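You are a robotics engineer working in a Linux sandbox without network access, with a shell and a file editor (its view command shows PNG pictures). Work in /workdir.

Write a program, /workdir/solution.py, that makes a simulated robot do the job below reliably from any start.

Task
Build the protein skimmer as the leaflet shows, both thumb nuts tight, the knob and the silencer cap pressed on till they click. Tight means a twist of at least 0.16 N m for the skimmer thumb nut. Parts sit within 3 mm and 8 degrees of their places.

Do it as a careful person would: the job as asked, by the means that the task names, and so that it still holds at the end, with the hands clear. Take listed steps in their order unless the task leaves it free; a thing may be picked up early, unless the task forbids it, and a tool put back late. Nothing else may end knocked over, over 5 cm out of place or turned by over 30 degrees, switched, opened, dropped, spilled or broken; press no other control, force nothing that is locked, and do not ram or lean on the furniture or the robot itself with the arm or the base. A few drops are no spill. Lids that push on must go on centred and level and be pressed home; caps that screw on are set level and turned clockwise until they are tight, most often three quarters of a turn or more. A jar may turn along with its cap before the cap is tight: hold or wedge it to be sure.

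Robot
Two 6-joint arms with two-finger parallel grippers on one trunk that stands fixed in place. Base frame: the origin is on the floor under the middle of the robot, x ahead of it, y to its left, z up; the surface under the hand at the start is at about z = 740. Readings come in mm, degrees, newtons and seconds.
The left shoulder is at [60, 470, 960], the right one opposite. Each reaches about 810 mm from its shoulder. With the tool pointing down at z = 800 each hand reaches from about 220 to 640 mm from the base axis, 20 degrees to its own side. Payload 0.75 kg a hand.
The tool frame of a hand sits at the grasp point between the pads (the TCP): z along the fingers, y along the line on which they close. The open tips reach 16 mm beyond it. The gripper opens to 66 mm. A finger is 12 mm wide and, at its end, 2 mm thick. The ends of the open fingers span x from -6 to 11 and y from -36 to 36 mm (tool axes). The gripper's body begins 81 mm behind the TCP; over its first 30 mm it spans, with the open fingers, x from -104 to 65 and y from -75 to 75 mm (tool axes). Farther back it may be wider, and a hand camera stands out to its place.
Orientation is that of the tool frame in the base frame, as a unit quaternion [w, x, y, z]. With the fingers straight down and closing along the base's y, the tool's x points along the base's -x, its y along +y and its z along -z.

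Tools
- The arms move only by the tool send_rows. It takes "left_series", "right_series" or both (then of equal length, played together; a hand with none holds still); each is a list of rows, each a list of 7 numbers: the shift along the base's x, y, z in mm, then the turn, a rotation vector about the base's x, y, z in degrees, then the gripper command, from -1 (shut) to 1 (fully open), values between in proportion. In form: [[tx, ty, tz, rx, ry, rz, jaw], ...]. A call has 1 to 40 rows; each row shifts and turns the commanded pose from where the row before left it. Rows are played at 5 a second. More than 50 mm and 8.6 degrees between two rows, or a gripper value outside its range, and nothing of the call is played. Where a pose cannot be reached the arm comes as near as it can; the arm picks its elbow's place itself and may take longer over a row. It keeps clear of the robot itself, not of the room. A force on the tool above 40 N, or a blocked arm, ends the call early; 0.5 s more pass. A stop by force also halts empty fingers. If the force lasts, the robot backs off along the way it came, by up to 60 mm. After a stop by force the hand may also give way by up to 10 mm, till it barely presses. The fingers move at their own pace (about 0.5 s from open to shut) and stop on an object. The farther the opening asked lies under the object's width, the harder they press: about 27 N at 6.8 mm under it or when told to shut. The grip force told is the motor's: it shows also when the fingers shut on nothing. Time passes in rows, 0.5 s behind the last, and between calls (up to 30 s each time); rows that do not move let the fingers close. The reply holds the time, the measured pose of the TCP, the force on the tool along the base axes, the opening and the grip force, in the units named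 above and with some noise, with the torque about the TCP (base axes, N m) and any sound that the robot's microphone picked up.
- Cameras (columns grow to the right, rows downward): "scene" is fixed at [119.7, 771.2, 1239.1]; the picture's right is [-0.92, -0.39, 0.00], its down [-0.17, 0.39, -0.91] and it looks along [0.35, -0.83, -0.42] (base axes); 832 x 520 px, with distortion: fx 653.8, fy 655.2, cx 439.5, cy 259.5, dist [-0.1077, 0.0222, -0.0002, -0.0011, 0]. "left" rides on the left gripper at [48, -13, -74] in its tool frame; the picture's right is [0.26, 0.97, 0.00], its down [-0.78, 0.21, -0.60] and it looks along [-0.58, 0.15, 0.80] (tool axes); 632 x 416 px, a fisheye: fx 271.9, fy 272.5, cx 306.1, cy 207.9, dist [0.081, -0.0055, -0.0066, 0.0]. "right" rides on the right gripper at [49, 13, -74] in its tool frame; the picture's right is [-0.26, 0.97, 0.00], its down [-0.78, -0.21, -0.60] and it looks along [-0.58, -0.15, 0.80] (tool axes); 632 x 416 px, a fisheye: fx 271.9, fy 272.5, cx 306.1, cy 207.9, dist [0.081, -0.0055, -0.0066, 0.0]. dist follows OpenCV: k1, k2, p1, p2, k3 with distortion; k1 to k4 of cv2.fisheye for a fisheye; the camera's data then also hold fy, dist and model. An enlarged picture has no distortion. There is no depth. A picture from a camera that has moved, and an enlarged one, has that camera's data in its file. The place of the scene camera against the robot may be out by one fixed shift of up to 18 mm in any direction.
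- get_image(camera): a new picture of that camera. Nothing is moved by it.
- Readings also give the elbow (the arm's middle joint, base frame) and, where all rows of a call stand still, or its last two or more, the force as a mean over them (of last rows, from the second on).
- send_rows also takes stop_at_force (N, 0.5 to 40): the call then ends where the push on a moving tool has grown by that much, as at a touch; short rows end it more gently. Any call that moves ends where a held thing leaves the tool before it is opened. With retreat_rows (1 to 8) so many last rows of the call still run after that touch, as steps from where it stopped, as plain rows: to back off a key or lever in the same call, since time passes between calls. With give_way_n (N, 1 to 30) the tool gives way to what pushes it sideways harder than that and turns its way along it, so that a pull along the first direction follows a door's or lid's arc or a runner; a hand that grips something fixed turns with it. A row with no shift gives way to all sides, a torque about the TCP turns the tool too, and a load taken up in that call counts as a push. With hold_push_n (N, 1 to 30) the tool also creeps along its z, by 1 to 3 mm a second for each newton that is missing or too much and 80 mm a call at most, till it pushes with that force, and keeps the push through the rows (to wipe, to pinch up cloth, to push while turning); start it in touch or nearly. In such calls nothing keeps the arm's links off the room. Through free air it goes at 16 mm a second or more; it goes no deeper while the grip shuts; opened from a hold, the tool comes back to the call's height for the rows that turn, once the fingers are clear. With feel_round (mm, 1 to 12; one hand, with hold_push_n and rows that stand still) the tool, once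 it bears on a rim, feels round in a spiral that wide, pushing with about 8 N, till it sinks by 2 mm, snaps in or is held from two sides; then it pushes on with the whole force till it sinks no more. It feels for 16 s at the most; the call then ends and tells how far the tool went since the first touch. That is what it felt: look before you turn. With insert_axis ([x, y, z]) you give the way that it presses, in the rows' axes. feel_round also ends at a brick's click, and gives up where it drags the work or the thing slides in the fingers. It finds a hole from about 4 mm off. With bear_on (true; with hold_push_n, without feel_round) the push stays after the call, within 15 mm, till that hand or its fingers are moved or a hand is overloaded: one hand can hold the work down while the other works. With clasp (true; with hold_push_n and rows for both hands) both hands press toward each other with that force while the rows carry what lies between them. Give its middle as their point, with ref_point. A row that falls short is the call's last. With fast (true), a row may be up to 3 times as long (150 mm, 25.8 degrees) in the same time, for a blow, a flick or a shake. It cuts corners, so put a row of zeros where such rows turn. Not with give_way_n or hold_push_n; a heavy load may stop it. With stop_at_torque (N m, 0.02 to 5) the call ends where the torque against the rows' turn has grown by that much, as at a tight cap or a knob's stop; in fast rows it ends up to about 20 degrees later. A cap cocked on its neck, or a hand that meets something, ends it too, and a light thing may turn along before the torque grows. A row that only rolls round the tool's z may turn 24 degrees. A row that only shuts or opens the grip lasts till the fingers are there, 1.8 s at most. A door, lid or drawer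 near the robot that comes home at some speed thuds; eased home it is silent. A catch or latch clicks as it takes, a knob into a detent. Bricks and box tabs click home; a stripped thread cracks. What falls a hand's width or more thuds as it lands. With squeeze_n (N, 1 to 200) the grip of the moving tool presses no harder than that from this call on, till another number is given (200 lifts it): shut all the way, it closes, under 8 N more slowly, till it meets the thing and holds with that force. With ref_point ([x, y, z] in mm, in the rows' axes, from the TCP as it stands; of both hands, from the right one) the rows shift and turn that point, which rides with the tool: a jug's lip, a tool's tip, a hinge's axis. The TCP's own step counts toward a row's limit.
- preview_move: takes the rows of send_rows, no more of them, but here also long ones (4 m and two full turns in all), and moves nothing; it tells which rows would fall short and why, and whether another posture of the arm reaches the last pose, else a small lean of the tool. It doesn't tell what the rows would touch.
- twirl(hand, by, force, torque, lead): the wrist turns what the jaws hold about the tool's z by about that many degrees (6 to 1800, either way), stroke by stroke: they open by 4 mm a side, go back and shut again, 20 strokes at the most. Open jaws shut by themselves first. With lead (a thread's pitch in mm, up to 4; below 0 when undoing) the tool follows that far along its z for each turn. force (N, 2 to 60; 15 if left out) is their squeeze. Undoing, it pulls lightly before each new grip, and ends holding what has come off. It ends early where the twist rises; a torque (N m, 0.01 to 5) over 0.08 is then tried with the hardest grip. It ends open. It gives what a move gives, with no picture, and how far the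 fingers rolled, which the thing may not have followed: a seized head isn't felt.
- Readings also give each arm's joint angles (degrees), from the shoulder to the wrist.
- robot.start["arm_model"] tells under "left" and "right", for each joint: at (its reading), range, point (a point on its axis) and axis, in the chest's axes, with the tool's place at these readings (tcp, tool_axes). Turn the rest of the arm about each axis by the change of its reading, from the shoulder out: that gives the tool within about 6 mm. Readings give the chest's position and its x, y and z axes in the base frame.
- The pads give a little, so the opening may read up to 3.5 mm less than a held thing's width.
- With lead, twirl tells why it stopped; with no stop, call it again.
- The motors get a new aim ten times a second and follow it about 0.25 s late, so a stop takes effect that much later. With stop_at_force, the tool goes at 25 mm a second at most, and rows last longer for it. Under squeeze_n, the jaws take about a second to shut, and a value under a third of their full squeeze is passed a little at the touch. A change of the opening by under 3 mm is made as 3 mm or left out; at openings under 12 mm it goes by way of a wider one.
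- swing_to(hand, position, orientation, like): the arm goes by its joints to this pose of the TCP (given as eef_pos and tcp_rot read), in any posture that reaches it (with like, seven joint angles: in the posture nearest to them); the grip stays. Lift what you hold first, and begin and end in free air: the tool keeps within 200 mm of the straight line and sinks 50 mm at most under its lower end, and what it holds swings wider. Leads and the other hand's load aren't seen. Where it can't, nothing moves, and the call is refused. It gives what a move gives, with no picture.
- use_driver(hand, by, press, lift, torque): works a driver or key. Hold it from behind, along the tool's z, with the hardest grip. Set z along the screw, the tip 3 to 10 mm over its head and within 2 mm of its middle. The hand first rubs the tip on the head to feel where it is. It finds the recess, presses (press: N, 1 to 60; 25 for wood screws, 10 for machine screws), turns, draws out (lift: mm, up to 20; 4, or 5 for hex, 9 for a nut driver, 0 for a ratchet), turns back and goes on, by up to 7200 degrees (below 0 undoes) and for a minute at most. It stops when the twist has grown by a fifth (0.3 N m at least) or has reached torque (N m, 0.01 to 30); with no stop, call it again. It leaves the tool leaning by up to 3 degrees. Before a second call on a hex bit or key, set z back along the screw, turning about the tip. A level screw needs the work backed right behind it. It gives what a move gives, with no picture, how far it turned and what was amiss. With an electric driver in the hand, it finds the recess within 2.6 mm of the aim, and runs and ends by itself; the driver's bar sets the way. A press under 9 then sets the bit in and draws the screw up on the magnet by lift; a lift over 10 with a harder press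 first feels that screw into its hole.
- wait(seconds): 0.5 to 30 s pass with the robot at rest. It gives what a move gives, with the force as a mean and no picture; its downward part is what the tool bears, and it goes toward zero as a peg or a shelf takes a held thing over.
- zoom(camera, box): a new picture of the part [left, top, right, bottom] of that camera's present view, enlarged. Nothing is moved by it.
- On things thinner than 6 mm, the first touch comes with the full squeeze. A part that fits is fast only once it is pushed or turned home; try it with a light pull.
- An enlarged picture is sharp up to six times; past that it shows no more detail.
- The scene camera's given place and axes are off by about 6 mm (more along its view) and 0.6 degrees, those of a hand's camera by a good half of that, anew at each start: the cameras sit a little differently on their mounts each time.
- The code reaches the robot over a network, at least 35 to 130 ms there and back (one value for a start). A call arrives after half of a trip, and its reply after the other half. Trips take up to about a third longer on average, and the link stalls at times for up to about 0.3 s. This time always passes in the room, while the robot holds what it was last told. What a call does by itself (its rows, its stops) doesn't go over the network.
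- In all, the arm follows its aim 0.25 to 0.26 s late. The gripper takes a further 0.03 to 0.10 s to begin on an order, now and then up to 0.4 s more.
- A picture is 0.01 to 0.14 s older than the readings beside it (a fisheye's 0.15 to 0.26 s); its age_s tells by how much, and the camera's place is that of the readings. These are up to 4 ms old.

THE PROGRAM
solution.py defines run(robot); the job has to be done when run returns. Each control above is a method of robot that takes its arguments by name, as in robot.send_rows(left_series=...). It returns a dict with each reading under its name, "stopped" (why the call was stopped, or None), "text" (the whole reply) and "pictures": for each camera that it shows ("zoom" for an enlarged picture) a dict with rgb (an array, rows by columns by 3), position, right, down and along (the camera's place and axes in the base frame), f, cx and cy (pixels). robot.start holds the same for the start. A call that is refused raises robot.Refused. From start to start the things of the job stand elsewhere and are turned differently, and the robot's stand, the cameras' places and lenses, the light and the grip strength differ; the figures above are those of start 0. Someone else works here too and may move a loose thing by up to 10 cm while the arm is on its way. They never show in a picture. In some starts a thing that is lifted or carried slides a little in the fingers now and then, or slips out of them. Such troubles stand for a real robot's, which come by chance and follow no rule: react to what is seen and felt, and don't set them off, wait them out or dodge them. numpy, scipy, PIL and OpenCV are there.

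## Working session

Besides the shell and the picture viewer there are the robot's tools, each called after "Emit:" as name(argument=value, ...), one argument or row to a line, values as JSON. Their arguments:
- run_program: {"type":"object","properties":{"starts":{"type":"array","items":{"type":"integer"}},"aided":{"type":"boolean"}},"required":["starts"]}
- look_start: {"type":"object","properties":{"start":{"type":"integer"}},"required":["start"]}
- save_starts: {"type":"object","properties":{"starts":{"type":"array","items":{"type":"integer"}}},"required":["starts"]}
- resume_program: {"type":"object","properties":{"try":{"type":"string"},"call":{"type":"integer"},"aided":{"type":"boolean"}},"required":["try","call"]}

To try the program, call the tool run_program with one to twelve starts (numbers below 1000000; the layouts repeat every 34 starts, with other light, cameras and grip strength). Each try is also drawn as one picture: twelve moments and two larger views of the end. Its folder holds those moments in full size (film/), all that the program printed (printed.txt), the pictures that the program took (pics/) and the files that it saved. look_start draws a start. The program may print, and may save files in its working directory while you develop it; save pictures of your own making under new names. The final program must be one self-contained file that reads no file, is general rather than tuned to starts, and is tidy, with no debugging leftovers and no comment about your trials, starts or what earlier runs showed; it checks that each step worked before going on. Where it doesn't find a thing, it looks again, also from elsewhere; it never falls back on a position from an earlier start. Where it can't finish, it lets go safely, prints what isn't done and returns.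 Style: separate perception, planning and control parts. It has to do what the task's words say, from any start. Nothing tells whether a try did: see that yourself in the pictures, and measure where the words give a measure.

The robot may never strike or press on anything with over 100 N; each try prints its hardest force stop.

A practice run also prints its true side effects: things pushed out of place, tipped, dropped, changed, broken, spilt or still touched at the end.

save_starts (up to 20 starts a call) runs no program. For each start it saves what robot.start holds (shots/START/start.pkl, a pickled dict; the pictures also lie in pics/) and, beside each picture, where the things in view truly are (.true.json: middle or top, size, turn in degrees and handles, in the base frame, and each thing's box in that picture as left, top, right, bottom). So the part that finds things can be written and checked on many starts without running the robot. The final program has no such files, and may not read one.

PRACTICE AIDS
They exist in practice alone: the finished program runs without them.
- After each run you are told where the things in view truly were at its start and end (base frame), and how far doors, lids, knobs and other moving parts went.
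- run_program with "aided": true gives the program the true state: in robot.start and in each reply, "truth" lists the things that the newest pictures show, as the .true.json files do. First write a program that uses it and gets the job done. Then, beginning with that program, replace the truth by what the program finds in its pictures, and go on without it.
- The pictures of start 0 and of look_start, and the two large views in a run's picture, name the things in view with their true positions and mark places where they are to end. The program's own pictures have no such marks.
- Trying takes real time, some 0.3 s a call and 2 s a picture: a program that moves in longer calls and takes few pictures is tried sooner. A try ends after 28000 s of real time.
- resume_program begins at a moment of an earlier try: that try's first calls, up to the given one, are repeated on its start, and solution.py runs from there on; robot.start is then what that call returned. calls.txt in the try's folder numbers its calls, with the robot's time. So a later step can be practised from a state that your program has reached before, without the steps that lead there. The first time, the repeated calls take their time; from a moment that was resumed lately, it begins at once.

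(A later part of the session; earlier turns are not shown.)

```bash
cd /workdir; awk '$1>=96 && $1<=120' runs/049_start38/dbg.txt | cut -c1-150 | head -50; echo; awk '$1>=244 && $1<=283' runs/049_start35/dbg.txt | grep -v "^[0-9]* [0-9]*|   *fit" | cut -c1-150 | head -60
```

```text
96 142| DROPPED neck tube [328.81 -80.   809.95]
97 144| CHECKPOINT lost neck tube
97 144| TROUBLE test
104 152|    fit left base q0.57 n450 [ 0.3  0.1  0.3 -0.   0.  -0.1]
107 156|   guess neck tube 0.20/0.22 [ 324.82 -158.17  740.  ] 0 tilt 0 to 0
107 156|   guess neck tube 0.20/0.21 [ 327.06 -122.97  740.  ] 0 tilt 0 to 0
107 156|   guess neck tube 0.51/0.31 [ 337.63 -167.41  754.  ] 96 tilt 90 to 96
107 156|   guess neck tube 0.52/0.31 [ 330.56 -104.18  754.  ] -84 tilt 90 to -84
107 156|   guess neck tube 0.00/0.31 [337.5 553.5 754. ] -114 tilt 90 to -114
107 156|   guess neck tube 0.00/0.31 [312. 495. 754.] 66 tilt 90 to 66
107 156|   guess neck tube 0.39/0.27 [666.57 -14.5  754.  ] 19 tilt 90 to 19
107 156|   guess neck tube 0.56/0.27 [756.12  16.08 754.  ] -162 tilt 90 to -162
107 156|   guess neck tube 0.00/0.21 [336. 495. 754.] -36 tilt 90 to -36
107 156|   guess neck tube 0.00/0.21 [387.  457.5 754. ] 144 tilt 90 to 144
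107 156|   guess neck tube 0.00/0.20 [318. 549. 754.] -54 tilt 90 to -54
107 156|   guess neck tube 0.48/0.20 [689.6 -30.7 754. ] 63 tilt 90 to 63
107 156|   guess neck tube 0.62/0.20 [707.12  21.58 754.  ] -99 tilt 90 to -99
107 156|   guess neck tube 0.00/0.20 [355.5 498.  754. ] 126 tilt 90 to 126
107 156| TROUBLE no hand could get at the neck tube
114 174|    fit left base q0.58 n450 [-0.3  0.4  0.2 -0.   0.   0. ]
117 176|    fit left neck tube q0.24 n450 [ 12.2 -19.    0.1  -0.   -0.  -14.7]
120 182|    fit left neck tube q0.44 n450 [  5.8 -26.5  -1.2   0.3   0.    3. ]
120 182| TROUBLE no hand could get at the neck tube

244 381| DROPPED neck tube [ 370.24 -140.23  809.64]
245 383| CHECKPOINT lost neck tube
245 383| TROUBLE test
255 394|   guess neck tube 0.23/0.32 [644.3  -95.99 740.  ] 0 tilt 0 to 0
255 394|   guess neck tube 0.24/0.31 [ 400.53 -144.62  740.  ] 0 tilt 0 to 0
255 394|   guess neck tube 0.24/0.19 [642.17 -68.82 740.  ] 0 tilt 0 to 0
255 394|   guess neck tube 0.28/0.16 [434.43 185.13 740.  ] 0 tilt 0 to 0
255 394|   guess neck tube 0.33/0.29 [ 688.61 -136.21  754.  ] -7 tilt 90 to -7
255 394|   guess neck tube 0.50/0.29 [ 762.03 -125.99  754.  ] -160 tilt 90 to -160
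255 394|   guess neck tube 0.50/0.23 [711.21 -79.95 754.  ] -88 tilt 90 to -88
255 394|   guess neck tube 0.25/0.21 [254.89  50.27 754.  ] 117 tilt 90 to 117
255 394|   guess neck tube 0.51/0.21 [ 713.18 -143.59  754.  ] 92 tilt 90 to 92
255 394|   guess neck tube 0.44/0.19 [ 731.   -124.91  754.  ] 110 tilt 90 to 110
255 394|   guess neck tube 0.32/0.19 [ 736.05 -114.71  754.  ] -137 tilt 90 to -137
255 394|   guess neck tube 0.49/0.19 [711.34 -76.37 754.  ] -89 tilt 90 to -89
255 394|   guess neck tube 0.39/0.19 [ 707.51 -134.71  754.  ] 68 tilt 90 to 68
255 394| pick neck tube right lean -45 cost 4.6
263 406|   anchored [-0.35 -1.21 -2.96 -0.41  0.26 -0.05]
265 408|   at [ 0.76 -0.06  0.49  0.15 -0.15  0.13]
266 409|   width 0.0
267 410| TROUBLE the neck tube is not between the fingers
283 430|   guess neck tube 0.25/0.32 [685.17  43.4  740.  ] 0 tilt 0 to 0
283 430|   guess neck tube 0.36/0.28 [715.03 -72.81 740.  ] 0 tilt 0 to 0
283 430|   guess neck tube 0.30/0.22 [ 721.26 -145.63  740.  ] 0 tilt 0 to 0
283 430|   guess neck tube 0.25/0.22 [677.25  84.99 740.  ] 0 tilt 0 to 0
283 430|   guess neck tube 0.46/0.37 [714.48 143.23 754.  ] -87 tilt 90 to -87
283 430|   guess neck tube 0.46/0.37 [717.45  79.76 754.  ] 93 tilt 90 to 93
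283 430|   guess neck tube 0.46/0.31 [713.31 128.02 754.  ] -87 tilt 90 to -87
283 430|   guess neck tube 0.47/0.30 [718.08  52.31 754.  ] 93 tilt 90 to 93
283 430|   guess neck tube 0.47/0.26 [719.79  82.78 754.  ] -90 tilt 90 to -90
283 430|   guess neck tube 0.47/0.26 [721.34  -4.37 754.  ] 93 tilt 90 to 93
283 430|   guess neck tube 0.49/0.26 [717.91  59.03 754.  ] -87 tilt 90 to -87
283 430|   guess neck tube 0.38/0.22 [824.21  54.77 754.  ] 20 tilt 90 to 20
283 430|   guess neck tube 0.35/0.22 [856.29  84.1  754.  ] -63 tilt 90 to -63
283 430|   guess neck tube 0.39/0.21 [715.51  91.02 754.  ] 82 tilt 90 to 82
283 430|   guess neck tube 0.38/0.21 [724.72 154.1  754.  ] -98 tilt 90 to -98
283 430|   guess neck tube 0.42/0.20 [724.19 -42.12 754.  ] 93 tilt 90 to 93
283 430| TROUBLE no hand could get at the neck tube
```

```bash
cd /workdir; cat src/h_plan.py | grep -v '#D$'
```

```text
# ======================================================================
# Planning: clearance, ways through the air, grasps and places
# ======================================================================

SPINS = np.radians(np.arange(0, 360, 5))
LEANS = np.radians([0, 7, -10, 14, 21, -20, 28, -28, 34, -35, 39, 44, 48, 52, 55])
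TURNING_LEANS = np.radians([0, -7, 7, -14, 14, -21, 21])
UPRIGHT_REACH = 580


def beyond(value, limit, scale):
    """A cost that grows with the square of how far a value lies past a limit."""
    return max((value - limit) / scale, 0.0) ** 2


class Obstacles:
    """Points to keep clear of."""

    def __init__(self, clouds):
        self.points = np.vstack([np.zeros((0, 3)), *clouds])

    @classmethod
    def of_things(cls, placed):
        return cls(apply(T, cloud(thing.kind)) for thing, T in placed)

    @classmethod
    def of_arm(cls, arm, *postures):
        return cls(apply(T, surface(solids, 22.0)) for q in postures for solids, T in arm.bodies(q))

    def near(self, point, radius):
        return Obstacles([self.points[np.linalg.norm(self.points[:, :2] - point[:2], axis=1) < radius]])

    def gap(self, solids, T, enough):
        """The distance to some solids at a pose, if it is less than enough."""
        lowest = apply(T, bounds(solids))[:, 2].min()
        x, y, z = points = apply(inv(T), self.points[self.points[:, 2] > lowest - enough]).T.copy()
        for solid in solids:
            low, high = solid.low - max(enough, 0), solid.high + max(enough, 0)
            near = (z > low[2]) & (z < high[2]) & (x > low[0]) & (x < high[0]) & (y > low[1]) & (y < high[1])
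            if near.any():
                enough = min(enough, solid.distance(points[:, near].T).min())
        return enough


def height_over_table(solids, T):
    """How far blocks stay from the table, and from the platform that the arms stand on."""
    x, _, z = apply(T, np.vstack([solid.corners for solid in solids])).T
    return np.minimum(z - TABLE_Z, np.maximum(x - PLATFORM_X, z - PLATFORM_Z)).min()


def posture_cost(q):
    """Low where the elbow is bent, the wrist is far from straight and no joint is near its end."""
    if q is None:
        return math.inf
    _, shoulder, elbow, twist, pitch, roll = q / DEG
    bends = beyond(shoulder, 66, 1) + beyond(elbow, 52, -18) + beyond(pitch, 35, -14)
    return bends + (twist / 75) ** 2 + 0.5 * (roll / 150) ** 4


def grasp(thing, spin, lean, side=1):
    """The tool's pose in a part's axes."""
    grip, R = GRIPS[thing.kind], tool_axes(spin, lean)
    return pose([*grip.centre, grip.height] + side * grip.wall * R[:, 1] - R @ PADS, R)


def ledge(thing):
    """How far apart and how high on a part the fingertips push it: on its top rim, unless its grip names a better place."""
    rim = [r for solid in thing.solids if isinstance(solid, Lathe) for r, z in solid.a if z == thing.height]
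    return GRIPS[thing.kind].ledge or (sum(rim) - 1.7, thing.height)


def touch(thing, spin, lean):
    """The tool's pose in a part's axes with the fingertips resting on its ledge."""
    R = tool_axes(spin, lean)
    return pose(ledge(thing)[1] * EZ - R @ (PADS + [5 * np.sign(lean), 0, 2]), R)


def open_width(thing):
    return min(GRIPS[thing.kind].width + 12, Arm.OPEN)


def way_up(T):
    """The way by which a hand leaves a part at a pose, in the part's axes: along its axis, unless it has fallen over."""
    return T[2, :3] if toppled(T) else EZ


def over_grasp(T, G, by):
    """The tool's pose some way up from a grasp of a part at a pose."""
    return T @ shifted(G, by * way_up(T))


def approach_height(thing, T, G):
    """How far the tool must rise from a grasp till the fingertips are well above the part."""
    return (cloud(thing.kind) @ way_up(T)).max() - apply(G, PADS) @ way_up(T) + 24


def leans_between(start, goal):
    """The leans to try against a part's axis; a fallen part is taken so that the hand leans alike before and after."""
    if not toppled(start):
        return LEANS
    return np.outer((tilt_of(start) + tilt_of(goal)) / 2 + TURNING_LEANS, (1, -1)).ravel()


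def home_posture(arm):
    return arm.solve(pose([250, 380 * arm.sign, 1030], tool_axes(-0.4 * arm.sign)))


class Carry(NamedTuple):
    """An arm takes a part by a grasp and sets it at a pose."""
    cost: float = math.inf
    arm: Arm = None
    grasp: np.ndarray = None
    goal: np.ndarray = None


class Planner:
    def __init__(self, world):
        self.world = world
        self.reserved = []

    def standing(self, *but):
        """The things that stand in the room, with their poses."""
        return [(thing, thing.T) for thing in self.world.located()
                if thing not in but and not any(thing.frame.hangs_on(arm.tool) for arm in self.world.arms)]

    def way(self, arm, goal):
        """Joint angles to pass on the lowest free way to a posture, or None."""
        things = Obstacles.of_things(self.standing())
        other = self.world.other(arm)
        neighbour = Obstacles.of_arm(other, other.angles)
        held = self.world.held_by(arm)

        def gap(q):
            bodies = arm.bodies(q, max(arm.opening, arm.width))
            floor = height_over_table(*bodies[0]) + 8
            for thing in held:
                bodies.append((thing.solids, arm.pose_at(q) @ thing.frame.local))
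                floor = min(floor, apply(bodies[-1][1], thing.corners)[:, 2].min() - TABLE_Z + 8)
            return min(floor, *(min(things.gap(*body, 22), neighbour.gap(*body, 50) - 28) for body in bodies))

        def free(stations, margin):
            for a, b in zip([start, *stations], stations):
                for share in np.linspace(0, 1, int(np.abs(b - a) @ [520, 350, 250, 200, 200, 110] / 18) + 2)[1:]:
                    q = a + (b - a) * share
                    allowed = min(near - 2 + 0.05 * norm(forward(q)[:3, 3] - point) for point, near in ends)
                    if gap(q) < min(margin, allowed):
                        return False
            return True

        start = arm.angles
        ends = [(forward(q)[:3, 3], gap(q)) for q in (start, goal)]
        lowest = min(point[2] for point, _ in ends)
        for margin in (20, 12, 6, 2):
            if free([goal], margin):
                return [goal]
            for detour, rise in itertools.product((False, True), range(40, 440, 45)):
                middle = (climb(home_posture(arm), lowest + rise) or [home_posture(arm)])[-1:] * detour
                stations = climb(start, lowest + rise) + middle + climb(goal, lowest + rise)[::-1] + [goal]
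                if free(stations, margin):
                    return stations
        return None

    def grasp_costs(self, arm, thing, T, grasps, rise, obstacles, bound, opening=None):
        """For each grasp of a part at a pose, the cost of coming to it from above."""
        hand, tips = HAND_BODY + hand_camera(arm.sign), fingers(opening or open_width(thing))
        itself = Obstacles.of_things([] if self.world.holder(thing) else [(thing, T)])
        costs = np.full(len(grasps), math.inf)
        for k, G in enumerate(grasps):
            tool = T @ G
            cost = posture_cost(arm.solve(tool))
            if cost >= bound[k] or min(height_over_table(tips, tool) - 1.2, height_over_table(hand, tool) - 6) < 0:
                continue
            top = max(rise, approach_height(thing, T, G))
            cost = max(cost, 0.7 * posture_cost(arm.solve(over_grasp(T, G, top + 8))))
            gap = 14.0
            for up in np.linspace(4, top, 3) if cost < bound[k] else ():
                at = over_grasp(T, G, up)
                gap = obstacles.gap(tips, at, obstacles.gap(hand, at, gap + 4) - 4)
                if gap < 2.5 or itself.gap(tips, at, 3) < 1.5 or itself.gap(hand, at, 8) < 7:
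                    break
            else:
                costs[k] = cost + beyond(gap, 14, -7)
        return costs

    def carry(self, thing, start, goal, rise=0.0, leans=None, bound=math.inf, placed=None, between=()):
        """The best way for one arm to take a part from one pose to another.

        A round part may spin on the way, unless it has to pass given poses between the two."""
        everything = Obstacles.of_things(self.standing(thing) if placed is None else placed)
        here, there = (everything.near(T[:3, 3], 260) for T in (start, goal))
        best, lift = Carry(bound), GRIPS[thing.kind].lift
        spinning = np.where(np.eye(len(SPINS)) + (thing.round and not between), 0, math.inf)
        leans = leans_between(start, goal) if leans is None else leans
        for lean, arm, side in itertools.product(leans, self.world.arms, (1, -1) if GRIPS[thing.kind].wall else (1,)):
            own = (lean / ((13 if GRIPS[thing.kind].wall else 28) * DEG)) ** 2 + 0.3 * (lean < 0)
            if own >= best.cost:
                continue
            grasps = [grasp(thing, spin, lean, side) for spin in SPINS]
            heights = np.array([apply(start @ G, PADS)[2] for G in grasps])
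            own += heights.max() - heights
            taking = own + self.grasp_costs(arm, thing, start, grasps, lift, here, best.cost - own)
            for T in between:
                taking += 0.3 * self.grasp_costs(arm, thing, T, grasps, 0, here, min(best.cost, 1e9) - taking)
            if taking.min() >= best.cost:
                continue
            first, taking = (taking + spinning).argmin(1), (taking + spinning).min(1)
            total = taking + self.grasp_costs(arm, thing, goal, grasps, rise, there, min(best.cost, 1e9) - taking)
            k = total.argmin()
            if total[k] < best.cost:
                best = Carry(total[k], arm, grasps[first[k]], spun(goal, SPINS[k] - SPINS[first[k]]))
        return best if best.arm else Carry()

    def levelling(self, thing, level):
        """A carry that turns a part level where it hangs, with as little spin as keeps the hand clear all the way."""
        best = Carry()
        for spin in np.radians([0, 12, -12, 25, -25]):
            goal, own = spun(level, spin), (spin / (15 * DEG)) ** 2
            between = [nudged(thing.T, twist_between(thing.T, goal) * share) for share in (0.25, 0.5, 0.75)]
            carry = self.carry(thing, thing.T, goal, bound=best.cost - own, between=between)
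            best = carry._replace(cost=carry.cost + own) if carry.arm else best
        return best

    def push(self, thing, goal):
        """The best way to push a part down to a pose with the fingertips, one of them on its higher side."""
        obstacles, best = Obstacles.of_things(self.standing(thing)).near(goal[:3, 3], 260), Carry()
        for lean, arm in itertools.product(LEANS[:8], self.world.arms):
            touches = [touch(thing, spin, lean) for spin in SPINS]
            own = (lean / (7 * DEG)) ** 2 + np.array([
                norm(twist_between(arm.T, goal @ G) / spreads(300, 300, 180, 180))
                + (np.cross(thing.T[:3, 2], (goal @ G)[:3, 1])[2] / (3 * DEG)) ** 2 for G in touches])
            costs = own + self.grasp_costs(arm, thing, goal, touches, thing.T[2, 3] - goal[2, 3] + 24, obstacles,
                                           best.cost - own, ledge(thing)[0] + 5)
            if costs.min() < best.cost:
                best = Carry(costs.min(), arm, touches[costs.argmin()], goal)
        return best

    def crowded(self, arm, poses):
        """Whether the other arm is too near for the tool to go to some poses."""
        other = self.world.other(arm)
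        neighbour = Obstacles.of_arm(other, other.angles)
        postures = [arm.solve(T, limits=False) for T in poses]
        return any(neighbour.gap(*body, 45) < 45 for q in postures if q is not None for body in arm.bodies(q))

    def free_places(self, thing, tilt=0):
        """Poses on the table at which a part would rest clear of everything, the handiest first."""
        taken = np.vstack([apply(T, cloud(other.kind))[::3, :2] for other, T in self.standing(thing)])
        radius = np.linalg.norm(apply(resting(thing.kind, tilt), cloud(thing.kind))[:, :2], axis=1).max()
        spots = lattice(np.arange(270, 600, 20), np.arange(-480, 481, 20)).astype(float)
        room = cKDTree(taken).query(spots)[0] - radius
        for other, T in self.reserved:
            room = np.minimum(room, cKDTree(apply(T, cloud(other.kind))[:, :2]).query(spots)[0] - radius - 35)
        reach = np.min([np.linalg.norm(spots - arm.origin[:2], axis=1) for arm in self.world.arms], axis=0)
        cost = np.abs(reach - 470) / 100 + np.linalg.norm(spots - thing.T[:2, 3], axis=1) / 300 + 2 * ramp(room, 50, 10)
        cost[(room < 12) | (self.world.inland(spots) < radius + 20)] = math.inf
        while cost.min() < math.inf:
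            spot = spots[cost.argmin()]
            cost[np.linalg.norm(spots - spot, axis=1) < 55] = math.inf
            yaw = self.nearest_arm([*spot, TABLE_Z]).azimuth(spot) + math.pi if tilt else yaw_of(thing.T)
            for turn in (0,) if thing.round and not tilt else (0, 1, -1, 2):
                yield resting(thing.kind, tilt, spot, yaw + turn * math.pi / 2)

    def nearest_arm(self, point):
        return min(self.world.arms, key=lambda arm: norm(point - arm.origin))

    def handy_place(self, thing, arm):
        """A free place at which an arm can take a part from straight above, or None."""
        near = (T for T in self.free_places(thing) if norm((T[:3, 3] - arm.origin)[:2]) < 520)
        return next((T for T in near if self.carry(thing, T, T, leans=[0], bound=2).arm), None)

    def aside(self, thing, away_from=None):
        """A carry of a part to a free place."""
        best = Carry()
        places = (T for T in self.free_places(thing) if not away_from or norm((T - away_from.T)[:2, 3]) > 260)
        for count, place in enumerate(places):
            best = min(best, self.carry(thing, thing.T, place, bound=best.cost), key=lambda carry: carry.cost)
            if best.cost < 1 + 0.5 * count:
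                break
        return best

    def righting(self, thing):
        """A carry that stands a fallen part up, or else lays it on its side in such a way that the next one can."""
        best = self.aside(thing)
        for place in () if best.arm else itertools.islice(self.free_places(thing, 90), 24):
            later = self.carry(thing, place, resting(thing.kind, 0, place[:2, 3]), bound=best.cost).cost
            carry = self.carry(thing, thing.T, place, bound=best.cost - later) if later < best.cost else Carry()
            best = carry._replace(cost=carry.cost + later) if carry.arm else best
        return best

    def hindrance(self, thing):
        """A loose part that keeps the hands from a part and can itself be taken, or None."""
        def taking(part, *without):
            return self.carry(part, part.T, part.T, placed=self.standing(part, *without)).cost

        if taking(thing) < math.inf:
            return None
        apart = {other: norm((T - thing.T)[:2, 3]) for other, T in self.standing(thing) if other.round and not other.frame.parent}
        near = [other for other in apart if apart[other] < 250 and taking(other) < math.inf]
        return min(near, key=lambda other: (taking(thing, other), apart[other]), default=None)

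    def as_held(self, thing, place, rise=0.0, bound=math.inf):
        """The best pose at a place for a part as it is held now, or None."""
        spins = SPINS if thing.round else SPINS[:1]
        grasps = [pose(rotation=rot_z(spin)) @ inv(thing.frame.local) for spin in spins]
        obstacles = Obstacles.of_things(self.standing()).near(place[:3, 3], 260)
        costs = self.grasp_costs(self.world.holder(thing), thing, place, grasps, rise, obstacles, np.full(len(spins), bound))
        return spun(place, spins[costs.argmin()]) if costs.min() < bound else None

    def unload(self, thing):
        """A free place for a held part, a little above the table if the fingers reach too low; or None."""
        poses = (self.as_held(thing, raised(place, up), 25, 8) for tilt in (0, *FALLEN_TILTS.get(thing.kind, ()))
                 for up in (0, 3, 8) for place in self.free_places(thing, tilt))
        return next((T for T in poses if T is not None), None)

    def route(self, thing, goal, rise=0.0, leans=None):
        """The next carry on a part's way to a pose, and whether it arrives; if not, it ends with a new grasp on the table."""
        best = direct = self.carry(thing, thing.T, goal, rise, leans)
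        bound = direct.cost - 3 if thing.steady else 0
        for count, place in enumerate(self.free_places(thing)):
            if bound < 1.5 + 0.4 * count:
                break
            second = self.carry(thing, place, goal, rise, leans, bound)
            first = self.carry(thing, thing.T, place, bound=bound - second.cost) if second.arm else second
            if first.arm:
                best, bound = first, first.cost + second.cost
        nearer = self.nearer(thing, goal, bound - 6)
        return (nearer, False) if nearer.arm else (best, best is direct)

    def nearer(self, thing, goal, bound):
        """A carry that brings a part toward the arm on whose side a pose lies."""
        arm, best = self.nearest_arm(goal[:3, 3]), Carry(bound)
        for place in self.free_places(thing) if bound > 0 else ():
            now, then = (norm((T[:3, 3] - arm.origin)[:2]) for T in (thing.T, place))
            rest = beyond(then, 540, 80)
            if max(then, 540) < now - 40 and rest < best.cost:
                carry = self.carry(thing, thing.T, place, bound=best.cost - rest)
                best = carry._replace(cost=carry.cost + rest) if carry.arm else best
        return best

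    def in_the_way(self, T):
        """The things that would stand too near the base at a pose."""
        plate, near = SHAPES["base"][0], []
        for thing, at in self.standing(self.world.things["base"]):
            points = apply(inv(T) @ at, cloud(thing.kind)[::4]) * [1, 1, 0] + 6 * EZ
            roomy = thing.round and thing.kind not in ("pump", "bubble plate", "body tube")
            if thing.frame.parent is None and plate.distance(points).min() < (35 if roomy else 14):
                near.append(thing)
        return near

    def work_place(self):
        """A pose for the base at which both arms reach it well and the nuts can be turned from straight above."""
        base, plate = self.world.things["base"], self.world.things["cone plate"]
        shoulders = np.array([arm.origin[:2] for arm in self.world.arms])
        poses = [pose([x, y, TABLE_Z], rot_z(yaw))
                 for x, y, yaw in lattice(range(290, 420, 15), range(-120, 121, 20), SPINS[::6])]
        ranked = []
        for T in [base.T] + poses:
            reach = np.linalg.norm(apply(T, STUDS)[:, None, :2] - shoulders, axis=2)
            if reach.min(1).max() < 565 and self.world.inland(apply(T, base.corners)).min() > 0:
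                near = self.in_the_way(T)
                if all(thing.round for thing in near):
                    cost = beyond(reach.mean(0).max(), 530, 35) + beyond(reach.min(1).max(), 520, 30) + len(near)
                    ranked.append((cost, T, near))
        best, bound = None, math.inf
        for count, (cost, T, near) in enumerate(sorted(ranked, key=lambda entry: entry[0])):
            if cost + 0.15 * count >= bound:
                break
            if not np.allclose(T, base.T):
                cost += 1 + 0.5 * min(self.carry(base, base.T, T, placed=self.standing(base, *near)).cost, 30)
            if cost < bound:
                placed = self.standing(base, plate, *near) + [(base, T)]
                cost += 0.5 * min(self.carry(plate, plate.T, T @ pose((0, -10, 127)), 35, placed=placed).cost, 10)
            if cost < bound:
                best, bound = T, cost
        return best

    def viewpoints(self, arm, point, clear_of=(), distances=(230, 280, 340), hidden_by=(), radius=25.0):
        """Postures from which a hand's camera sees a point from the side, the best first."""
        things = Obstacles.of_things(self.standing())
        other = self.world.other(arm)
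        neighbour = Obstacles.of_arm(other, *(clear_of or [other.angles]))
        placed = [(thing.solids, T) for thing, T in self.standing()] + list(hidden_by)
        ranked = []
        for distance, around, elevation in itertools.product(distances, range(-60, 61, 20), (22, 35, 50)):
            q = view_posture(arm, point, distance, arm.azimuth(point) + around * DEG, elevation * DEG)
            if q is None:
                continue
            bodies = arm.bodies(q, Arm.OPEN)
            if height_over_table(*bodies[0]) < 40 or any(things.gap(*body, 25) < 25 or neighbour.gap(*body, 60) < 60
                                                         for body in bodies):
                continue
            eye = (arm.pose_at(q) @ self.world.eyes[arm].frame.local)[:3, 3]
            targets = point + np.linspace(-radius, radius, 7)[:, None] * unit(np.cross(point - eye, EZ))
            depth = cast_rays([(solids, shifted(T, -eye)) for solids, T in placed], unit(targets - eye))[0]
            cost = 6 * np.mean(depth < distance - radius - 15) + distance / 100 + elevation / 30 + norm(q - arm.angles) / 3
            ranked.append((cost + 0.5 * posture_cost(q) + beyond(eye[0], 200, -70), q))
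        return [q for _, q in sorted(ranked, key=lambda entry: entry[0])]


def climb(q, level, step=70):
    """Postures that take the tool straight up to a level over the shoulder, drawing it in where the arm is too short."""
    T, stations = forward(q), []
    rise = level - T[2, 3]
    for up in np.linspace(0, rise, int(rise / step) + 2)[1:] if rise > 5 else ():
        wrist = T[:3, 3] - T[:3, 2] * HAND + up * EZ
        wrist[2] = min(wrist[2], 480)
        wrist[:2] *= min(1, math.sqrt(599 ** 2 - wrist[2] ** 2) / norm(wrist[:2]))
        higher = inverse(pose(wrist + T[:3, 2] * HAND, T[:3, :3]), limits=False)
        higher[5] = q[5] + wrap(higher[5] - q[5])
        stations.append(np.clip(higher, JOINT_LOW, JOINT_HIGH))
    return stations


def view_posture(arm, point, distance, azimuth, elevation, roll=0.0, squint=0.6):
    """Joint angles at which the hand's camera sees a point, squinting toward the gap between the fingers; or None."""
    sight = rot_z(azimuth) @ rot_y(elevation) @ EX
    R = tool_axes(azimuth, 0, roll)
    R = turn_onto(R @ unit([-squint, 0.27 * squint * arm.sign, 1]), sight) @ R
    return arm.solve(pose(point - sight * distance - R @ [48, -13 * arm.sign, -74], R))


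def overlook(arm, point, distance=370.0, around=0.0, roll=0.0):
    """Joint angles at which the hand's camera looks steeply down at a point, or None."""
    views = [(view_posture(arm, point, distance, arm.azimuth(point) + around, elevation * DEG, roll, 0.35), elevation)
             for elevation in range(50, 90, 5)]
    return min(views, key=lambda view: posture_cost(view[0]) + ((view[1] - 68) / 15) ** 2)[0]
```

```bash
cd /workdir; cat src/k_job.py | grep -v '#D$'
```

```text
# ======================================================================
# Control: looking round
# ======================================================================

FINDING_ORDER = ("base", "seal board", "pipe stand", "cone plate", "cup lid", "bubble plate", "collection cup", "pump",
                 "knob", "silencer cap", "first nut", "second nut", "silencer", "foam", "large seal", "small seal",
                 "body tube", "neck tube")
SURVEYS = ([(360, 450), (600, 450), (480, 360), (600, 270), (600, 90), (480, 180), (360, 90), (360, 270)],
           [(330, 360), (480, 520), (680, 380), (480, 270), (640, 180), (480, 40), (330, 0), (330, 180)])
TOLERANCES = np.array([3, 3, 8])
VANTAGES = ((390, 0, 0), (330, 0.7, -1), (330, -0.6, 1), (360, 0.35, 0.8), (360, -0.3, -0.8))


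class Scout:
    """Takes the hands' cameras to where they find things."""

    def __init__(self, world, hands):
        self.world, self.hands, self.estimate = world, hands, world.estimate

    def overlook(self, arm, point, vantage):
        """Brings a camera over a point, if that can be done."""
        distance, around, roll = vantage
        q = overlook(arm, point, distance, around * arm.sign, roll * arm.sign)
        if q is None:
            return False
        if not self.world.held_by(arm):
            arm.opening = Arm.OPEN
        try:
            self.hands.travel(arm, arm.pose_at(q))
        except Trouble:
            return False
        return True

    def cameras_over(self, point, most=3):
        """One after the other, cameras that have just been brought over a point."""
        arms = sorted(self.world.arms, key=lambda arm: norm(point - arm.origin))
        visits = (self.world.eyes[arm] for arm in arms for vantage in VANTAGES if self.overlook(arm, point, vantage))
        return itertools.islice(visits, most)

    def cameras_beside(self, point, radius):
        """One after the other, the two cameras, each just brought to where it sees a point from the side."""
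        for arm in self.world.arms:
            self.hands.go_home(arm)
            yield from self.hands.watch(arm, point, radius)[1:]

    def view(self, camera, point, half):
        return View(camera, self.world.picture(camera, point + lattice((-half, half), (-half, half), [0])))

    def calibrate(self):
        """Finds the base, and learns the errors of both arms by looking at it from several sides."""
        base, middle = self.world.things["base"], np.array([480, 0, TABLE_Z])
        for arm in self.world.arms:
            arm.anchor()
        for arm in self.world.arms:
            self.hands.go_home(arm)
            self.find_fingers(arm)
        if not any(self.find_base(camera, self.view(camera, middle, 200)) for camera in self.cameras_over(middle, 8)):
            raise Trouble("the base is not found")
        for arm in self.world.arms:
            sightings = (vantage for vantage in VANTAGES if self.overlook(arm, base.T[:3, 3] + 50 * EZ, vantage)
                         and self.world.look(self.world.eyes[arm], base, least=0.4))
            if len(list(itertools.islice(sightings, 4))) < 2:
                raise Trouble(f"the {arm.side} camera does not make out the base")
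            self.hands.go_home(arm)

    def find_fingers(self, arm):
        """Learns how a camera sits on its hand; the wrist rolls till the fingers show against a plain ground."""
        fits = []
        for roll in (0, 0.5, -0.5, -1):
            if not fits or self.hands.go(arm, home_posture(arm) + [0, 0, 0, 0, 0, roll * arm.sign]):
                fits.append(self.world.fit_fingers(arm))
            if fits[-1].quality > 0.91:
                break
        self.world.accept(self.world.eyes[arm], max(fits, key=lambda fit: fit.quality), arm.tool)

    def find_base(self, camera, view):
        """Locates the base with a camera whose errors are not known yet."""
        base, fits = self.world.things["base"], []
        for _, T in Chart(self.world, [view]).guesses(base):
            self.estimate.put(base.frame, None, T, base.standing_spread(15))
            fits.append((self.world.fit(camera, view.picture, base.solids, base.frame), T))
        fit, T = max(fits, key=lambda entry: entry[0].quality, default=(None, None))
        if fit and fit.quality > 0.42:
            self.estimate.put(base.frame, None, T, base.standing_spread(60))
            self.world.accept(camera, fit, base.frame)
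            base.located = True
        return base.located

    def missing(self):
        return [thing.name for thing in self.world.things.values() if not thing.located]

    def find_missing(self, views):
        """Locates what some views show of the missing things; gives whether none is missing now."""
        for name in FINDING_ORDER:
            if not self.world.things[name].located:
                Chart(self.world, views).find(self.world.things[name])
        return not self.missing()

    def survey(self):
        """Looks over the whole table, if need be twice, till nothing is missing."""
        views = []
        for points, vantage in zip(SURVEYS, VANTAGES[::3]):
            for arm in self.world.arms:
                for point in np.array([(x, y * arm.sign, TABLE_Z) for x, y in points]):
                    if self.overlook(arm, point, vantage):
                        views.append(self.view(self.world.eyes[arm], point, 165))
            self.world.table = Chart(self.world, views).table()
            if self.find_missing(views):
                return
        raise Lost(f"not found: {', '.join(self.missing())}")

    def sees(self, thing):
        """Whether a thing shows about where it is thought to be."""
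        self.world.jostle(thing, 20)
        return any(self.world.look(camera, thing, least=0.36 if thing.glassy else 0.45)
                   for camera in self.cameras_over(thing.T[:3, 3], 2))

    def check_skimmer(self, doubted):
        """Locates the base anew with all that is on it, but not by a part that is in doubt; it may have been moved."""
        base = self.world.things["base"]
        mark = self.world.marks(doubted, base)[0]
        self.estimate.loosen(base.frame, spreads(35, 0, 0, 10))
        around = base.T[:3, 3] + lattice((-170, 170), (-170, 170), [40])
        if not any(self.world.look(camera, mark, around=around, least=0.4) for camera in self.cameras_over(mark.T[:3, 3], 5)):
            self.search(base)
        self.world.jostle(base, 5)

    def inspect(self):
        """Measures what shows of the built skimmer anew from two sides; gives the steps whose parts are out of place."""
        base, parts = self.world.things["base"], [self.world.things[step.part] for step in LEAFLET]
        shown = [part for step, part in zip(LEAFLET, parts) if step.finish != "slip on"]
        for part in shown:
            self.estimate.loosen(part.frame, spreads(0.5, 0.5, min(2, 60 / part.height), 0))
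        for camera in self.cameras_beside(base.T[:3, 3] + 170 * EZ, 60):
            self.world.look(camera, base, *shown[:3], least=0.4)
            self.world.look(camera, *shown[3:], around=base.T[:3, 3] + lattice((-70, 70), (-70, 70), (125, 265)), least=0.4)
        return [step for step, part in zip(LEAFLET, parts)
                if np.any(misfit(part, self.world.things[step.host].T @ pose(step.seat)) > TOLERANCES)]

    def finds_at_seat(self, step):
        """Looks for a part all along the way into its seat; a seal may also hang askew on the rim."""
        part, host = self.world.things[step.part], self.world.things[step.host]
        reach, views = part.radius + 25, []
        around = apply(host.T, step.seat + lattice((-reach, reach), (-reach, reach), (-15, step.gates[0] + part.height)))
        for camera in self.cameras_beside(apply(host.T, step.seat + step.gates[0] * EZ), part.radius):
            self.world.look(camera, *self.world.marks(part, host))
            views.append(View(camera, self.world.picture(camera, around)))
        seat, chart = host.T @ pose(step.seat), Chart(self.world, views)
        guesses = [raised(seat, up) for up in np.linspace(0, step.gates[0], int(step.gates[0] / 9) + 2)]
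        if step.finish == "slip on":
            guesses += [seat @ pose((step.gates[0] - 4) * EZ, rot_z(spin) @ rot_y(tilt * DEG))
                        for tilt, spins in ((22, SPINS[::12]), (46, SPINS[::6])) for spin in spins]
        spread = spreads(2, 3, min(60 / part.height, 8), 0)
        quality, T = max((chart.test(part.solids, T, spread) for T in guesses), key=lambda tested: tested[0])
        if quality > (0.38 if part.glassy else 0.48):
            self.estimate.put(part.frame, host.frame, inv(host.T) @ T, spread / 2)
            part.located = True
            return True
        return False

    def search(self, thing):
        """Looks for a thing round where it last was, and then everywhere."""
        self.world.lose(thing)
        point, views = thing.T[:3, 3], []
        for camera in self.cameras_over(point):
            views.append(self.view(camera, point, 165))
            if self.find_missing(views):
                return
        self.survey()


# ======================================================================
# The job
# ======================================================================

class Job:
    ATTEMPTS = 12

    def __init__(self, world):
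        self.world, self.things = world, world.things
        self.planner = Planner(world)
        self.hands = Hands(world, self.planner)
        self.scout = Scout(world, self.hands)
        self.left = list(LEAFLET)

    def run(self):
        self.scout.calibrate()
        self.scout.survey()
        self.make_room()
        self.build(LEAFLET)
        self.left = self.scout.inspect()

    def build(self, steps):
        self.planner.reserved = [(self.things["base"], self.things["base"].T)]
        for step in steps:
            if step.part == "first nut":
                self.pair_nuts(self.things["base"].T)
            self.insist(self.things[step.part], lambda: self.advance(step), step)
            self.left.remove(step)

    def insist(self, thing, advance, step=None):
        """Repeats the next thing to do for a part till it is done, and sets right what goes wrong on the way."""
        upset, attempts = False, 0
        while attempts < self.ATTEMPTS:
            attempts += 1
            try:
                if upset:
                    self.recover(thing, step)
                    upset = False
                if advance():
                    return
            except Trouble as trouble:
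                print(f"{trouble}; looking again")
                upset, attempts = True, attempts + 5 * isinstance(trouble, Lost)
        raise Trouble(f"the {thing.name} could not be put in its place")

    def recover(self, thing, step):
        """Gets the hands clear, and finds out where the skimmer and a part are now."""
        arm = self.world.holder(thing)
        if arm and not grips(arm, thing):
            self.world.lose(thing)
            arm = None
        for each in self.world.arms:
            self.hands.back_off(each)
        if arm:
            self.world.slipped(arm, thing, 4)
        if thing is not self.things["base"]:
            self.scout.check_skimmer(thing)
        if not arm:
            at_seat = step and norm((thing.T[:3, 3] - apply(self.things[step.host].T, step.seat))[:2]) < 50
            if not (self.scout.finds_at_seat(step) if at_seat else thing.located and self.scout.sees(thing)):
                self.scout.search(thing)
            self.stand_up(thing)

    def stand_up(self, thing):
        """Puts a part that has fallen over back on its foot, if it can stand by itself."""
        for _ in range(3):
            if thing.steady and thing.kind in FALLEN_TILTS and toppled(thing.T):
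                self.shift(thing, lambda: self.planner.righting(thing))

    def take(self, thing, carry):
        if carry.arm is None:
            hindrance = self.planner.hindrance(thing)
            if hindrance:
                self.set_aside(hindrance, away_from=thing)
            raise Trouble(f"no hand could get at the {thing.name}")
        self.hands.pick(thing, carry)

    def shift(self, thing, plan):
        """Carries a part to another place on the table."""
        if not self.world.holder(thing):
            self.take(thing, plan())
        self.hands.set_down(thing)
        return True

    def set_aside(self, thing, away_from=None):
        self.insist(thing, lambda: self.shift(thing, lambda: self.planner.aside(thing, away_from)))

    def make_room(self):
        """Brings the base to where both hands work well.

        Loose parts are first cleared from there, and those that need an upright hand go to the arm that will fit them."""
        base, place = self.things["base"], self.planner.work_place()
        if place is None:
            raise Trouble("there is no place for the base within reach")
        self.planner.reserved = [(base, place)]
        for thing in self.planner.in_the_way(place):
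            if thing.kind != "thumb nut":
                self.set_aside(thing)
        for nut, stud in self.pair_nuts(place):
            arm = self.planner.nearest_arm(stud)
            if arm is not self.planner.nearest_arm(nut.T[:3, 3]) or nut in self.planner.in_the_way(place):
                self.hand_over(nut, arm)
        ring, neck = self.things["small seal"], apply(place, LEAFLET[0].seat)
        if norm((neck - self.planner.nearest_arm(ring.T[:3, 3]).origin)[:2]) > UPRIGHT_REACH:
            self.hand_over(ring, self.planner.nearest_arm(neck))
        for thing in self.planner.in_the_way(place):
            self.set_aside(thing)
        if norm(twist_between(base.T, place) / spreads(8, 8, 5, 5)) > 1:
            self.insist(base, lambda: self.shift(base, lambda: self.planner.carry(base, base.T, place)))

    def pair_nuts(self, place):
        """Gives each stud of the base at a place the nut that lies on its side."""
        first, second, studs = self.things["first nut"], self.things["second nut"], apply(place, STUDS)
        if (studs[0] - studs[1])[1] * (first.T - second.T)[1, 3] < 0:
            first.name, second.name = second.name, first.name
            self.things.update({nut.name: nut for nut in (first, second)})
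        return zip((self.things["first nut"], self.things["second nut"]), studs)

    def hand_over(self, part, arm):
        """Passes a part to an arm's side as far as that can be done; on the way it may rest where the base is to stand."""
        def hop():
            if not self.world.holder(part):
                carry = self.planner.route(part, place)[0]
                if carry.arm is None:
                    return True
                self.hands.pick(part, carry)
            self.hands.set_down(part)
            return norm((part.T - place)[:2, 3]) < 15

        place, reserved = self.planner.handy_place(part, arm), self.planner.reserved
        if place is not None:
            self.planner.reserved = []
            self.insist(part, hop)
            self.planner.reserved = reserved

    def advance(self, step):
        """Does what a part needs next; gives True once it is seen to sit fast in its place."""
        part, host = self.things[step.part], self.things[step.host]
        _, height, tilt = misfit(part, host.T @ pose(step.seat))
        if part.frame.parent is not host.frame:
            self.bring(step)
        elif self.astray(step):
            self.set_right(step)
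        elif step.finish == "screw":
            if part.secured:
                return True
            self.hands.screw(step)
        elif not part.secured or height > np.clip(0.8 + 0.25 * part.pushes, 1.4, 2.7) or tilt > 6:
            self.hands.push(step)
        else:
            return True
        return False

    def astray(self, step):
        """Whether a part that was let go at its seat lies neither squarely over it nor in it."""
        part, seat = self.things[step.part], self.things[step.host].T @ pose(step.seat)
        level, _, tilt = misfit(part, seat)
        return not ((level < 2.2 and tilt < 7) or lodged(part, seat, step))

    def set_right(self, step):
        """Mends a part that lies astray. Lifted, it could take its host along: so that comes last, after a second look."""
        level, height, _ = misfit(self.things[step.part], self.things[step.host].T @ pose(step.seat))
        caught = step.finish == "slip on" and level < 6 and height < step.gates[0] - 0.5
        if not (caught and self.hands.straighten(step)):
            self.scout.finds_at_seat(step)
            if self.astray(step):
                self.bring(step)

    def bring(self, step):
        """Takes a part from where it is to its seat, passing it on over the table where one grasp will not do."""
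        part, host = self.things[step.part], self.things[step.host]
        low = step.gates[0] - 2 if step.finish == "slip on" else 0
        goal, rise = raised(pose(step.seat), low), step.gates[0] + HOVER - low
        if self.world.holder(part):
            self.reconsider(part, host.T @ goal, rise)
        while not self.world.holder(part):
            carry, arrives = self.planner.route(part, host.T @ goal, rise, [0] if step.finish == "screw" else None)
            self.take(part, carry)
            if not arrives:
                self.set_aside(part)
        self.hands.fit(step)

    def reconsider(self, part, goal, rise):
        """Plans anew for a part that is still held after a failure; a grasp that no longer suits, or keeps failing, is given up."""
        goal = self.planner.as_held(part, goal, rise)
        part.retries += 1
        if part.steady and (goal is None or part.retries % 3 == 0):
            self.put_away(self.world.holder(part))
        elif goal is not None:
            part.goal = goal

    def put_away(self, arm):
        """Stands whatever a hand still holds on the table."""
        for thing in self.world.held_by(arm):
            place = self.planner.unload(thing)
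            if place is None:
                raise Trouble(f"there is no free place for the {thing.name}")
            thing.goal = place
            self.hands.set_down(thing, by_feel=True)

    def park(self):
        """Leaves both hands empty and clear of the work, as far as that can be done."""
        for action, arm in itertools.product((self.hands.back_off, self.put_away, self.hands.go_home), self.world.arms):
            try:
                action(arm)
            except (Trouble, arm.robot.Refused) as trouble:
                print(trouble)


def run(robot):
    job = Job(World(robot))
    try:
        job.run()
    except (Trouble, robot.Refused) as trouble:
        print(f"Giving up: {trouble}")
    job.park()
    print(f"Not done: {', '.join(step.part for step in job.left)}" if job.left else "The skimmer is built.")
```

```bash
cd /workdir; cat src/f_eyes.py | grep -v '#D$' | sed -n 1,210p; grep -n "def ramp" -A4 src/a_geom.py
```

```text
# ======================================================================
# Perception: cameras
# ======================================================================

def camera_pose(data):
    U, _, V = np.linalg.svd(np.array([data["right"], data["down"], data["along"]]).T)
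    return pose(data["position"], U @ V)


class Camera:
    """The fisheye camera on a hand."""

    SHARPEST_BOX = 100

    def __init__(self, robot, estimate, arm):
        self.robot, self.name, self.arm = robot, arm.side, arm
        self.lens = robot.start["pictures"][arm.side]
        self.size = np.array(self.lens["rgb"].shape[1::-1])
        self.frame = Frame(estimate, arm.tool, inv(arm.read_pose) @ camera_pose(self.lens), spreads(2.8, 2.8, 0.35, 0.35))
        on_table = self.pixels(lattice(range(260, 640, 15), range(-450, 451, 15), [TABLE_Z])).astype(int)
        columns, rows = on_table[np.all((on_table >= 0) & (on_table < self.size), axis=1)].T
        colours = self.lens["rgb"][rows, columns]
        self.table = commonest(colours[colours[:, 1] > 0.6 * np.percentile(colours[:, 1], 70)])

    def pixels(self, points):
        """Where points of the room lie in the camera's own, distorted picture."""
        seen, lens = apply(inv(self.frame.T), points), self.lens
        out = np.minimum(np.arctan2(np.linalg.norm(seen[:, :2], axis=1), seen[:, 2])[:, None], 1.3)
        out = out * (1 + lens["dist"][0] * out ** 2 + lens["dist"][1] * out ** 4)
        return unit(seen[:, :2]) * out * lens["f"] + [lens["cx"], lens["cy"]]

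    def take(self, points, margin=6):
        """An enlarged picture round some points of the room; None if they are out of view."""
        pixels = self.pixels(points)
        low, high = np.maximum(pixels.min(0) - margin, 0), np.minimum(pixels.max(0) + margin, self.size)
        if np.any(high - low < 2 * margin):
            return None
        lacking = np.maximum(self.SHARPEST_BOX - (high - low), 0) / 2
        low, high = np.maximum(low - lacking, 0), np.minimum(high + lacking, self.size)
        data = self.robot.zoom(camera=self.name, box=[int(v) for v in (*low, *high)])["pictures"]["zoom"]
        picture = Picture(data, self.table)
        if picture.table_share > 0.3:
            self.table = picture.table
        return picture


class Thing:
    """A part of the kit, or a stand that parts lie on."""

    def __init__(self, name, kind, estimate):
        self.name, self.kind, self.solids = name, kind, SHAPES[kind]
        self.corners = bounds(self.solids)
        self.height = self.corners[:, 2].max()
        self.round = all(isinstance(solid, Lathe) for solid in self.solids)
        self.glassy = any(solid.material == GLASS for solid in self.solids)
        self.radius = self.corners[:, 0].max()
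        self.steady = self.height < 8 * self.radius
        self.frame = Frame(estimate, None, np.eye(4), spreads())
        self.located, self.secured, self.goal = False, False, None
        self.tilts = (0,)
        self.pushes, self.retries = 0, 0

    @property
    def T(self):
        return self.frame.T

    def standing_spread(self, level, T=None):
        """How far off the pose of a thing that rests on the table may be."""
        like_all_round = self.round and abs((self.T if T is None else T)[2, 2]) > 0.99
        return spreads(level, 0.1, 0.03, 0 if like_all_round else 0.7 * level)


class World:
    """The arms, the cameras and the things, and how pictures correct what is known of them."""

    def __init__(self, robot):
        self.estimate = estimate = Estimate()
        self.arms = [Arm(robot, side, estimate) for side in ("left", "right")]
        self.eyes = {arm: Camera(robot, estimate, arm) for arm in self.arms}
        self.things = {name: Thing(name, name, estimate) for name in SHAPES if name != "thumb nut"}
        self.things.update({name: Thing(name, "thumb nut", estimate) for name in ("first nut", "second nut")})
        self.table = table_top(lattice((250, 750), (-500, 500)))

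    def other(self, arm):
        return self.arms[arm is self.arms[0]]

    def located(self):
        lost = [thing.frame for thing in self.things.values() if not thing.located]
        return [thing for thing in self.things.values() if thing.located and not any(map(thing.frame.hangs_on, lost))]

    def holder(self, thing):
        return next((arm for arm in self.arms if thing.frame.parent is arm.tool), None)

    def held_by(self, arm):
        return [thing for thing in self.located() if self.holder(thing) is arm]

    def marks(self, part, host):
        """The things of the skimmer against which a part is measured."""
        base, plate = self.things["base"], self.things["cone plate"]
        return list(dict.fromkeys([plate if plate.frame.parent is base.frame and plate is not part else base, host]))

    def clicks(self):
        return sum(arm.clicks for arm in self.arms)

    def inland(self, points):
        """How far points lie inside the table's edge."""
        sides = self.table[0].planes[np.abs(self.table[0].planes[:, 2]) < 0.5]
        return -(points[:, :2] @ sides[:, :2].T + sides[:, 3]).max(1)

    def thing_under(self, point, radius):
        """A thing on the table that reaches into a circle round a point, or None."""
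        return next((thing for thing in self.located() if thing.frame.parent is None
                     and np.linalg.norm((apply(thing.T, cloud(thing.kind)) - point)[:, :2], axis=1).min() < radius), None)

    def jostle(self, thing, amount):
        """A thing may have shifted within its play, and so may all that it stands on."""
        for each in self.located():
            if each is not thing and not thing.frame.hangs_on(each.frame):
                continue
            if each.frame.parent:
                play = spreads(0.1, 0.1, 0.1, 0 if each.round else 0.1)
                self.estimate.loosen(each.frame, play * (amount if each is thing else 0.5))
            else:
                self.estimate.loosen(each.frame, each.standing_spread(0.3 * amount) * [1, 1, 0, 0, 0, 1], pose(each.T[:3, 3]))

    def lose(self, thing):
        """All that is known of a thing is that it lies somewhere near where it was, and may have fallen over."""
        below = resting(thing.kind, 0, thing.T[:2, 3], yaw_of(thing.T))
        self.estimate.put(thing.frame, None, below, thing.standing_spread(30, below))
        thing.located = thing.secured = False
        thing.tilts = (0, *FALLEN_TILTS.get(thing.kind, ()))
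        for arm in self.arms:
            arm.load = sum(GRIPS[held.kind].weight for held in self.held_by(arm))

    def slipped(self, arm, thing, amount):
        """A held thing may have slid or swung between the pads."""
        self.estimate.loosen(thing.frame, amount * np.array([1, 0.2, 1, 0.4 * DEG, 2 * DEG, 0.7 * DEG]), arm.T @ pose(PADS))

    def in_view(self, camera, picture, but):
        """What may hide a thing or show behind it: solids, their pose in the camera's axes, and whether that is fixed."""
        back = inv(camera.frame.T)
        placed = [(thing.solids, thing.T, not thing.frame.hangs_on(but)) for thing in self.located() if thing.frame is not but]
        for arm in self.arms:
            bodies = arm.bodies(arm.angles, None if arm.tool is but else arm.width, arm is not camera.arm)
            placed += [(solids, T, True) for solids, T in bodies]
        shown = [(self.table, back, True)]
        for solids, T, fixed in placed:
            corners = apply(back @ T, bounds(solids))
            pixels = picture.project(corners)
            if np.any(corners[:, 2] > 0) and np.all((pixels.max(0) > 0) & (pixels.min(0) < picture.size)):
                shown.append((solids, back @ T, fixed))
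        return shown

    def fit(self, camera, picture, solids, frame):
        guess, covariance = self.estimate.expected(frame, camera.frame)
        return Fit(picture, solids, guess, covariance, self.in_view(camera, picture, frame)).run()

    def accept(self, camera, fit, frame):
        """Takes a fit into the estimate, allowing for the faults of the shapes."""
        doubt = np.diag(spreads(0.06, 0.06, 0.04, 0.04) ** 2)
        doubt[:3, :3] += np.outer(fit.T[:3, 3], fit.T[:3, 3]) * 0.007 ** 2
        soften = np.linalg.inv(np.eye(6) + fit.information @ doubt)
        pull = fit.pull - fit.information @ twist_between(fit.guess, fit.T)
        self.estimate.observe(frame, camera.frame, fit.T, soften @ fit.information, soften @ pull)

    def picture(self, camera, points):
        if any(arm.unsettled for arm in self.arms):
            reply = camera.robot.wait(seconds=0.5)
            for arm in self.arms:
                arm.take(reply)
                arm.unsettled = False
        return camera.take(points)

    def look(self, camera, *things, around=None, least=0.3):
        """Measures things in one new picture; gives those that were seen well."""
        if around is None:
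            around = np.vstack([apply(thing.T, thing.corners) for thing in things])
        picture, seen = self.picture(camera, around), []
        for thing in things if picture is not None else ():
            fit = self.fit(camera, picture, thing.solids, thing.frame)
            if fit.quality > least and fit.count > 30:
                self.accept(camera, fit, thing.frame)
                seen.append(thing)
        return seen

    def measure(self, cameras, part, host, point):
        """Measures a part against the skimmer, from the working hand and from aside."""
        base, marks = self.things["base"], self.marks(part, host)
        around = np.vstack([apply(part.T, part.corners), point + lattice((-32, 32), (-32, 32), (-22, 5))])
        seen = []
        for watcher in cameras[1:]:
            seen += self.look(watcher, base) if base in marks else []
            seen += self.look(watcher, *(thing for thing in marks if thing is not base), part, around=around)
        seen += self.look(cameras[0], *marks, part, around=around)
        if not set(marks) & set(seen):
            raise Trouble(f"the {host.name} is not seen where it should be")
        if part not in seen:
            raise Trouble(f"the {part.name} is not seen where it should be")

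    def fit_fingers(self, arm):
        picture = self.picture(self.eyes[arm], apply(arm.T, [[4, -46, 16], [4, 46, 16], [-10, 0, -10]]))
        return self.fit(self.eyes[arm], picture, fingers(arm.width), arm.tool)
```

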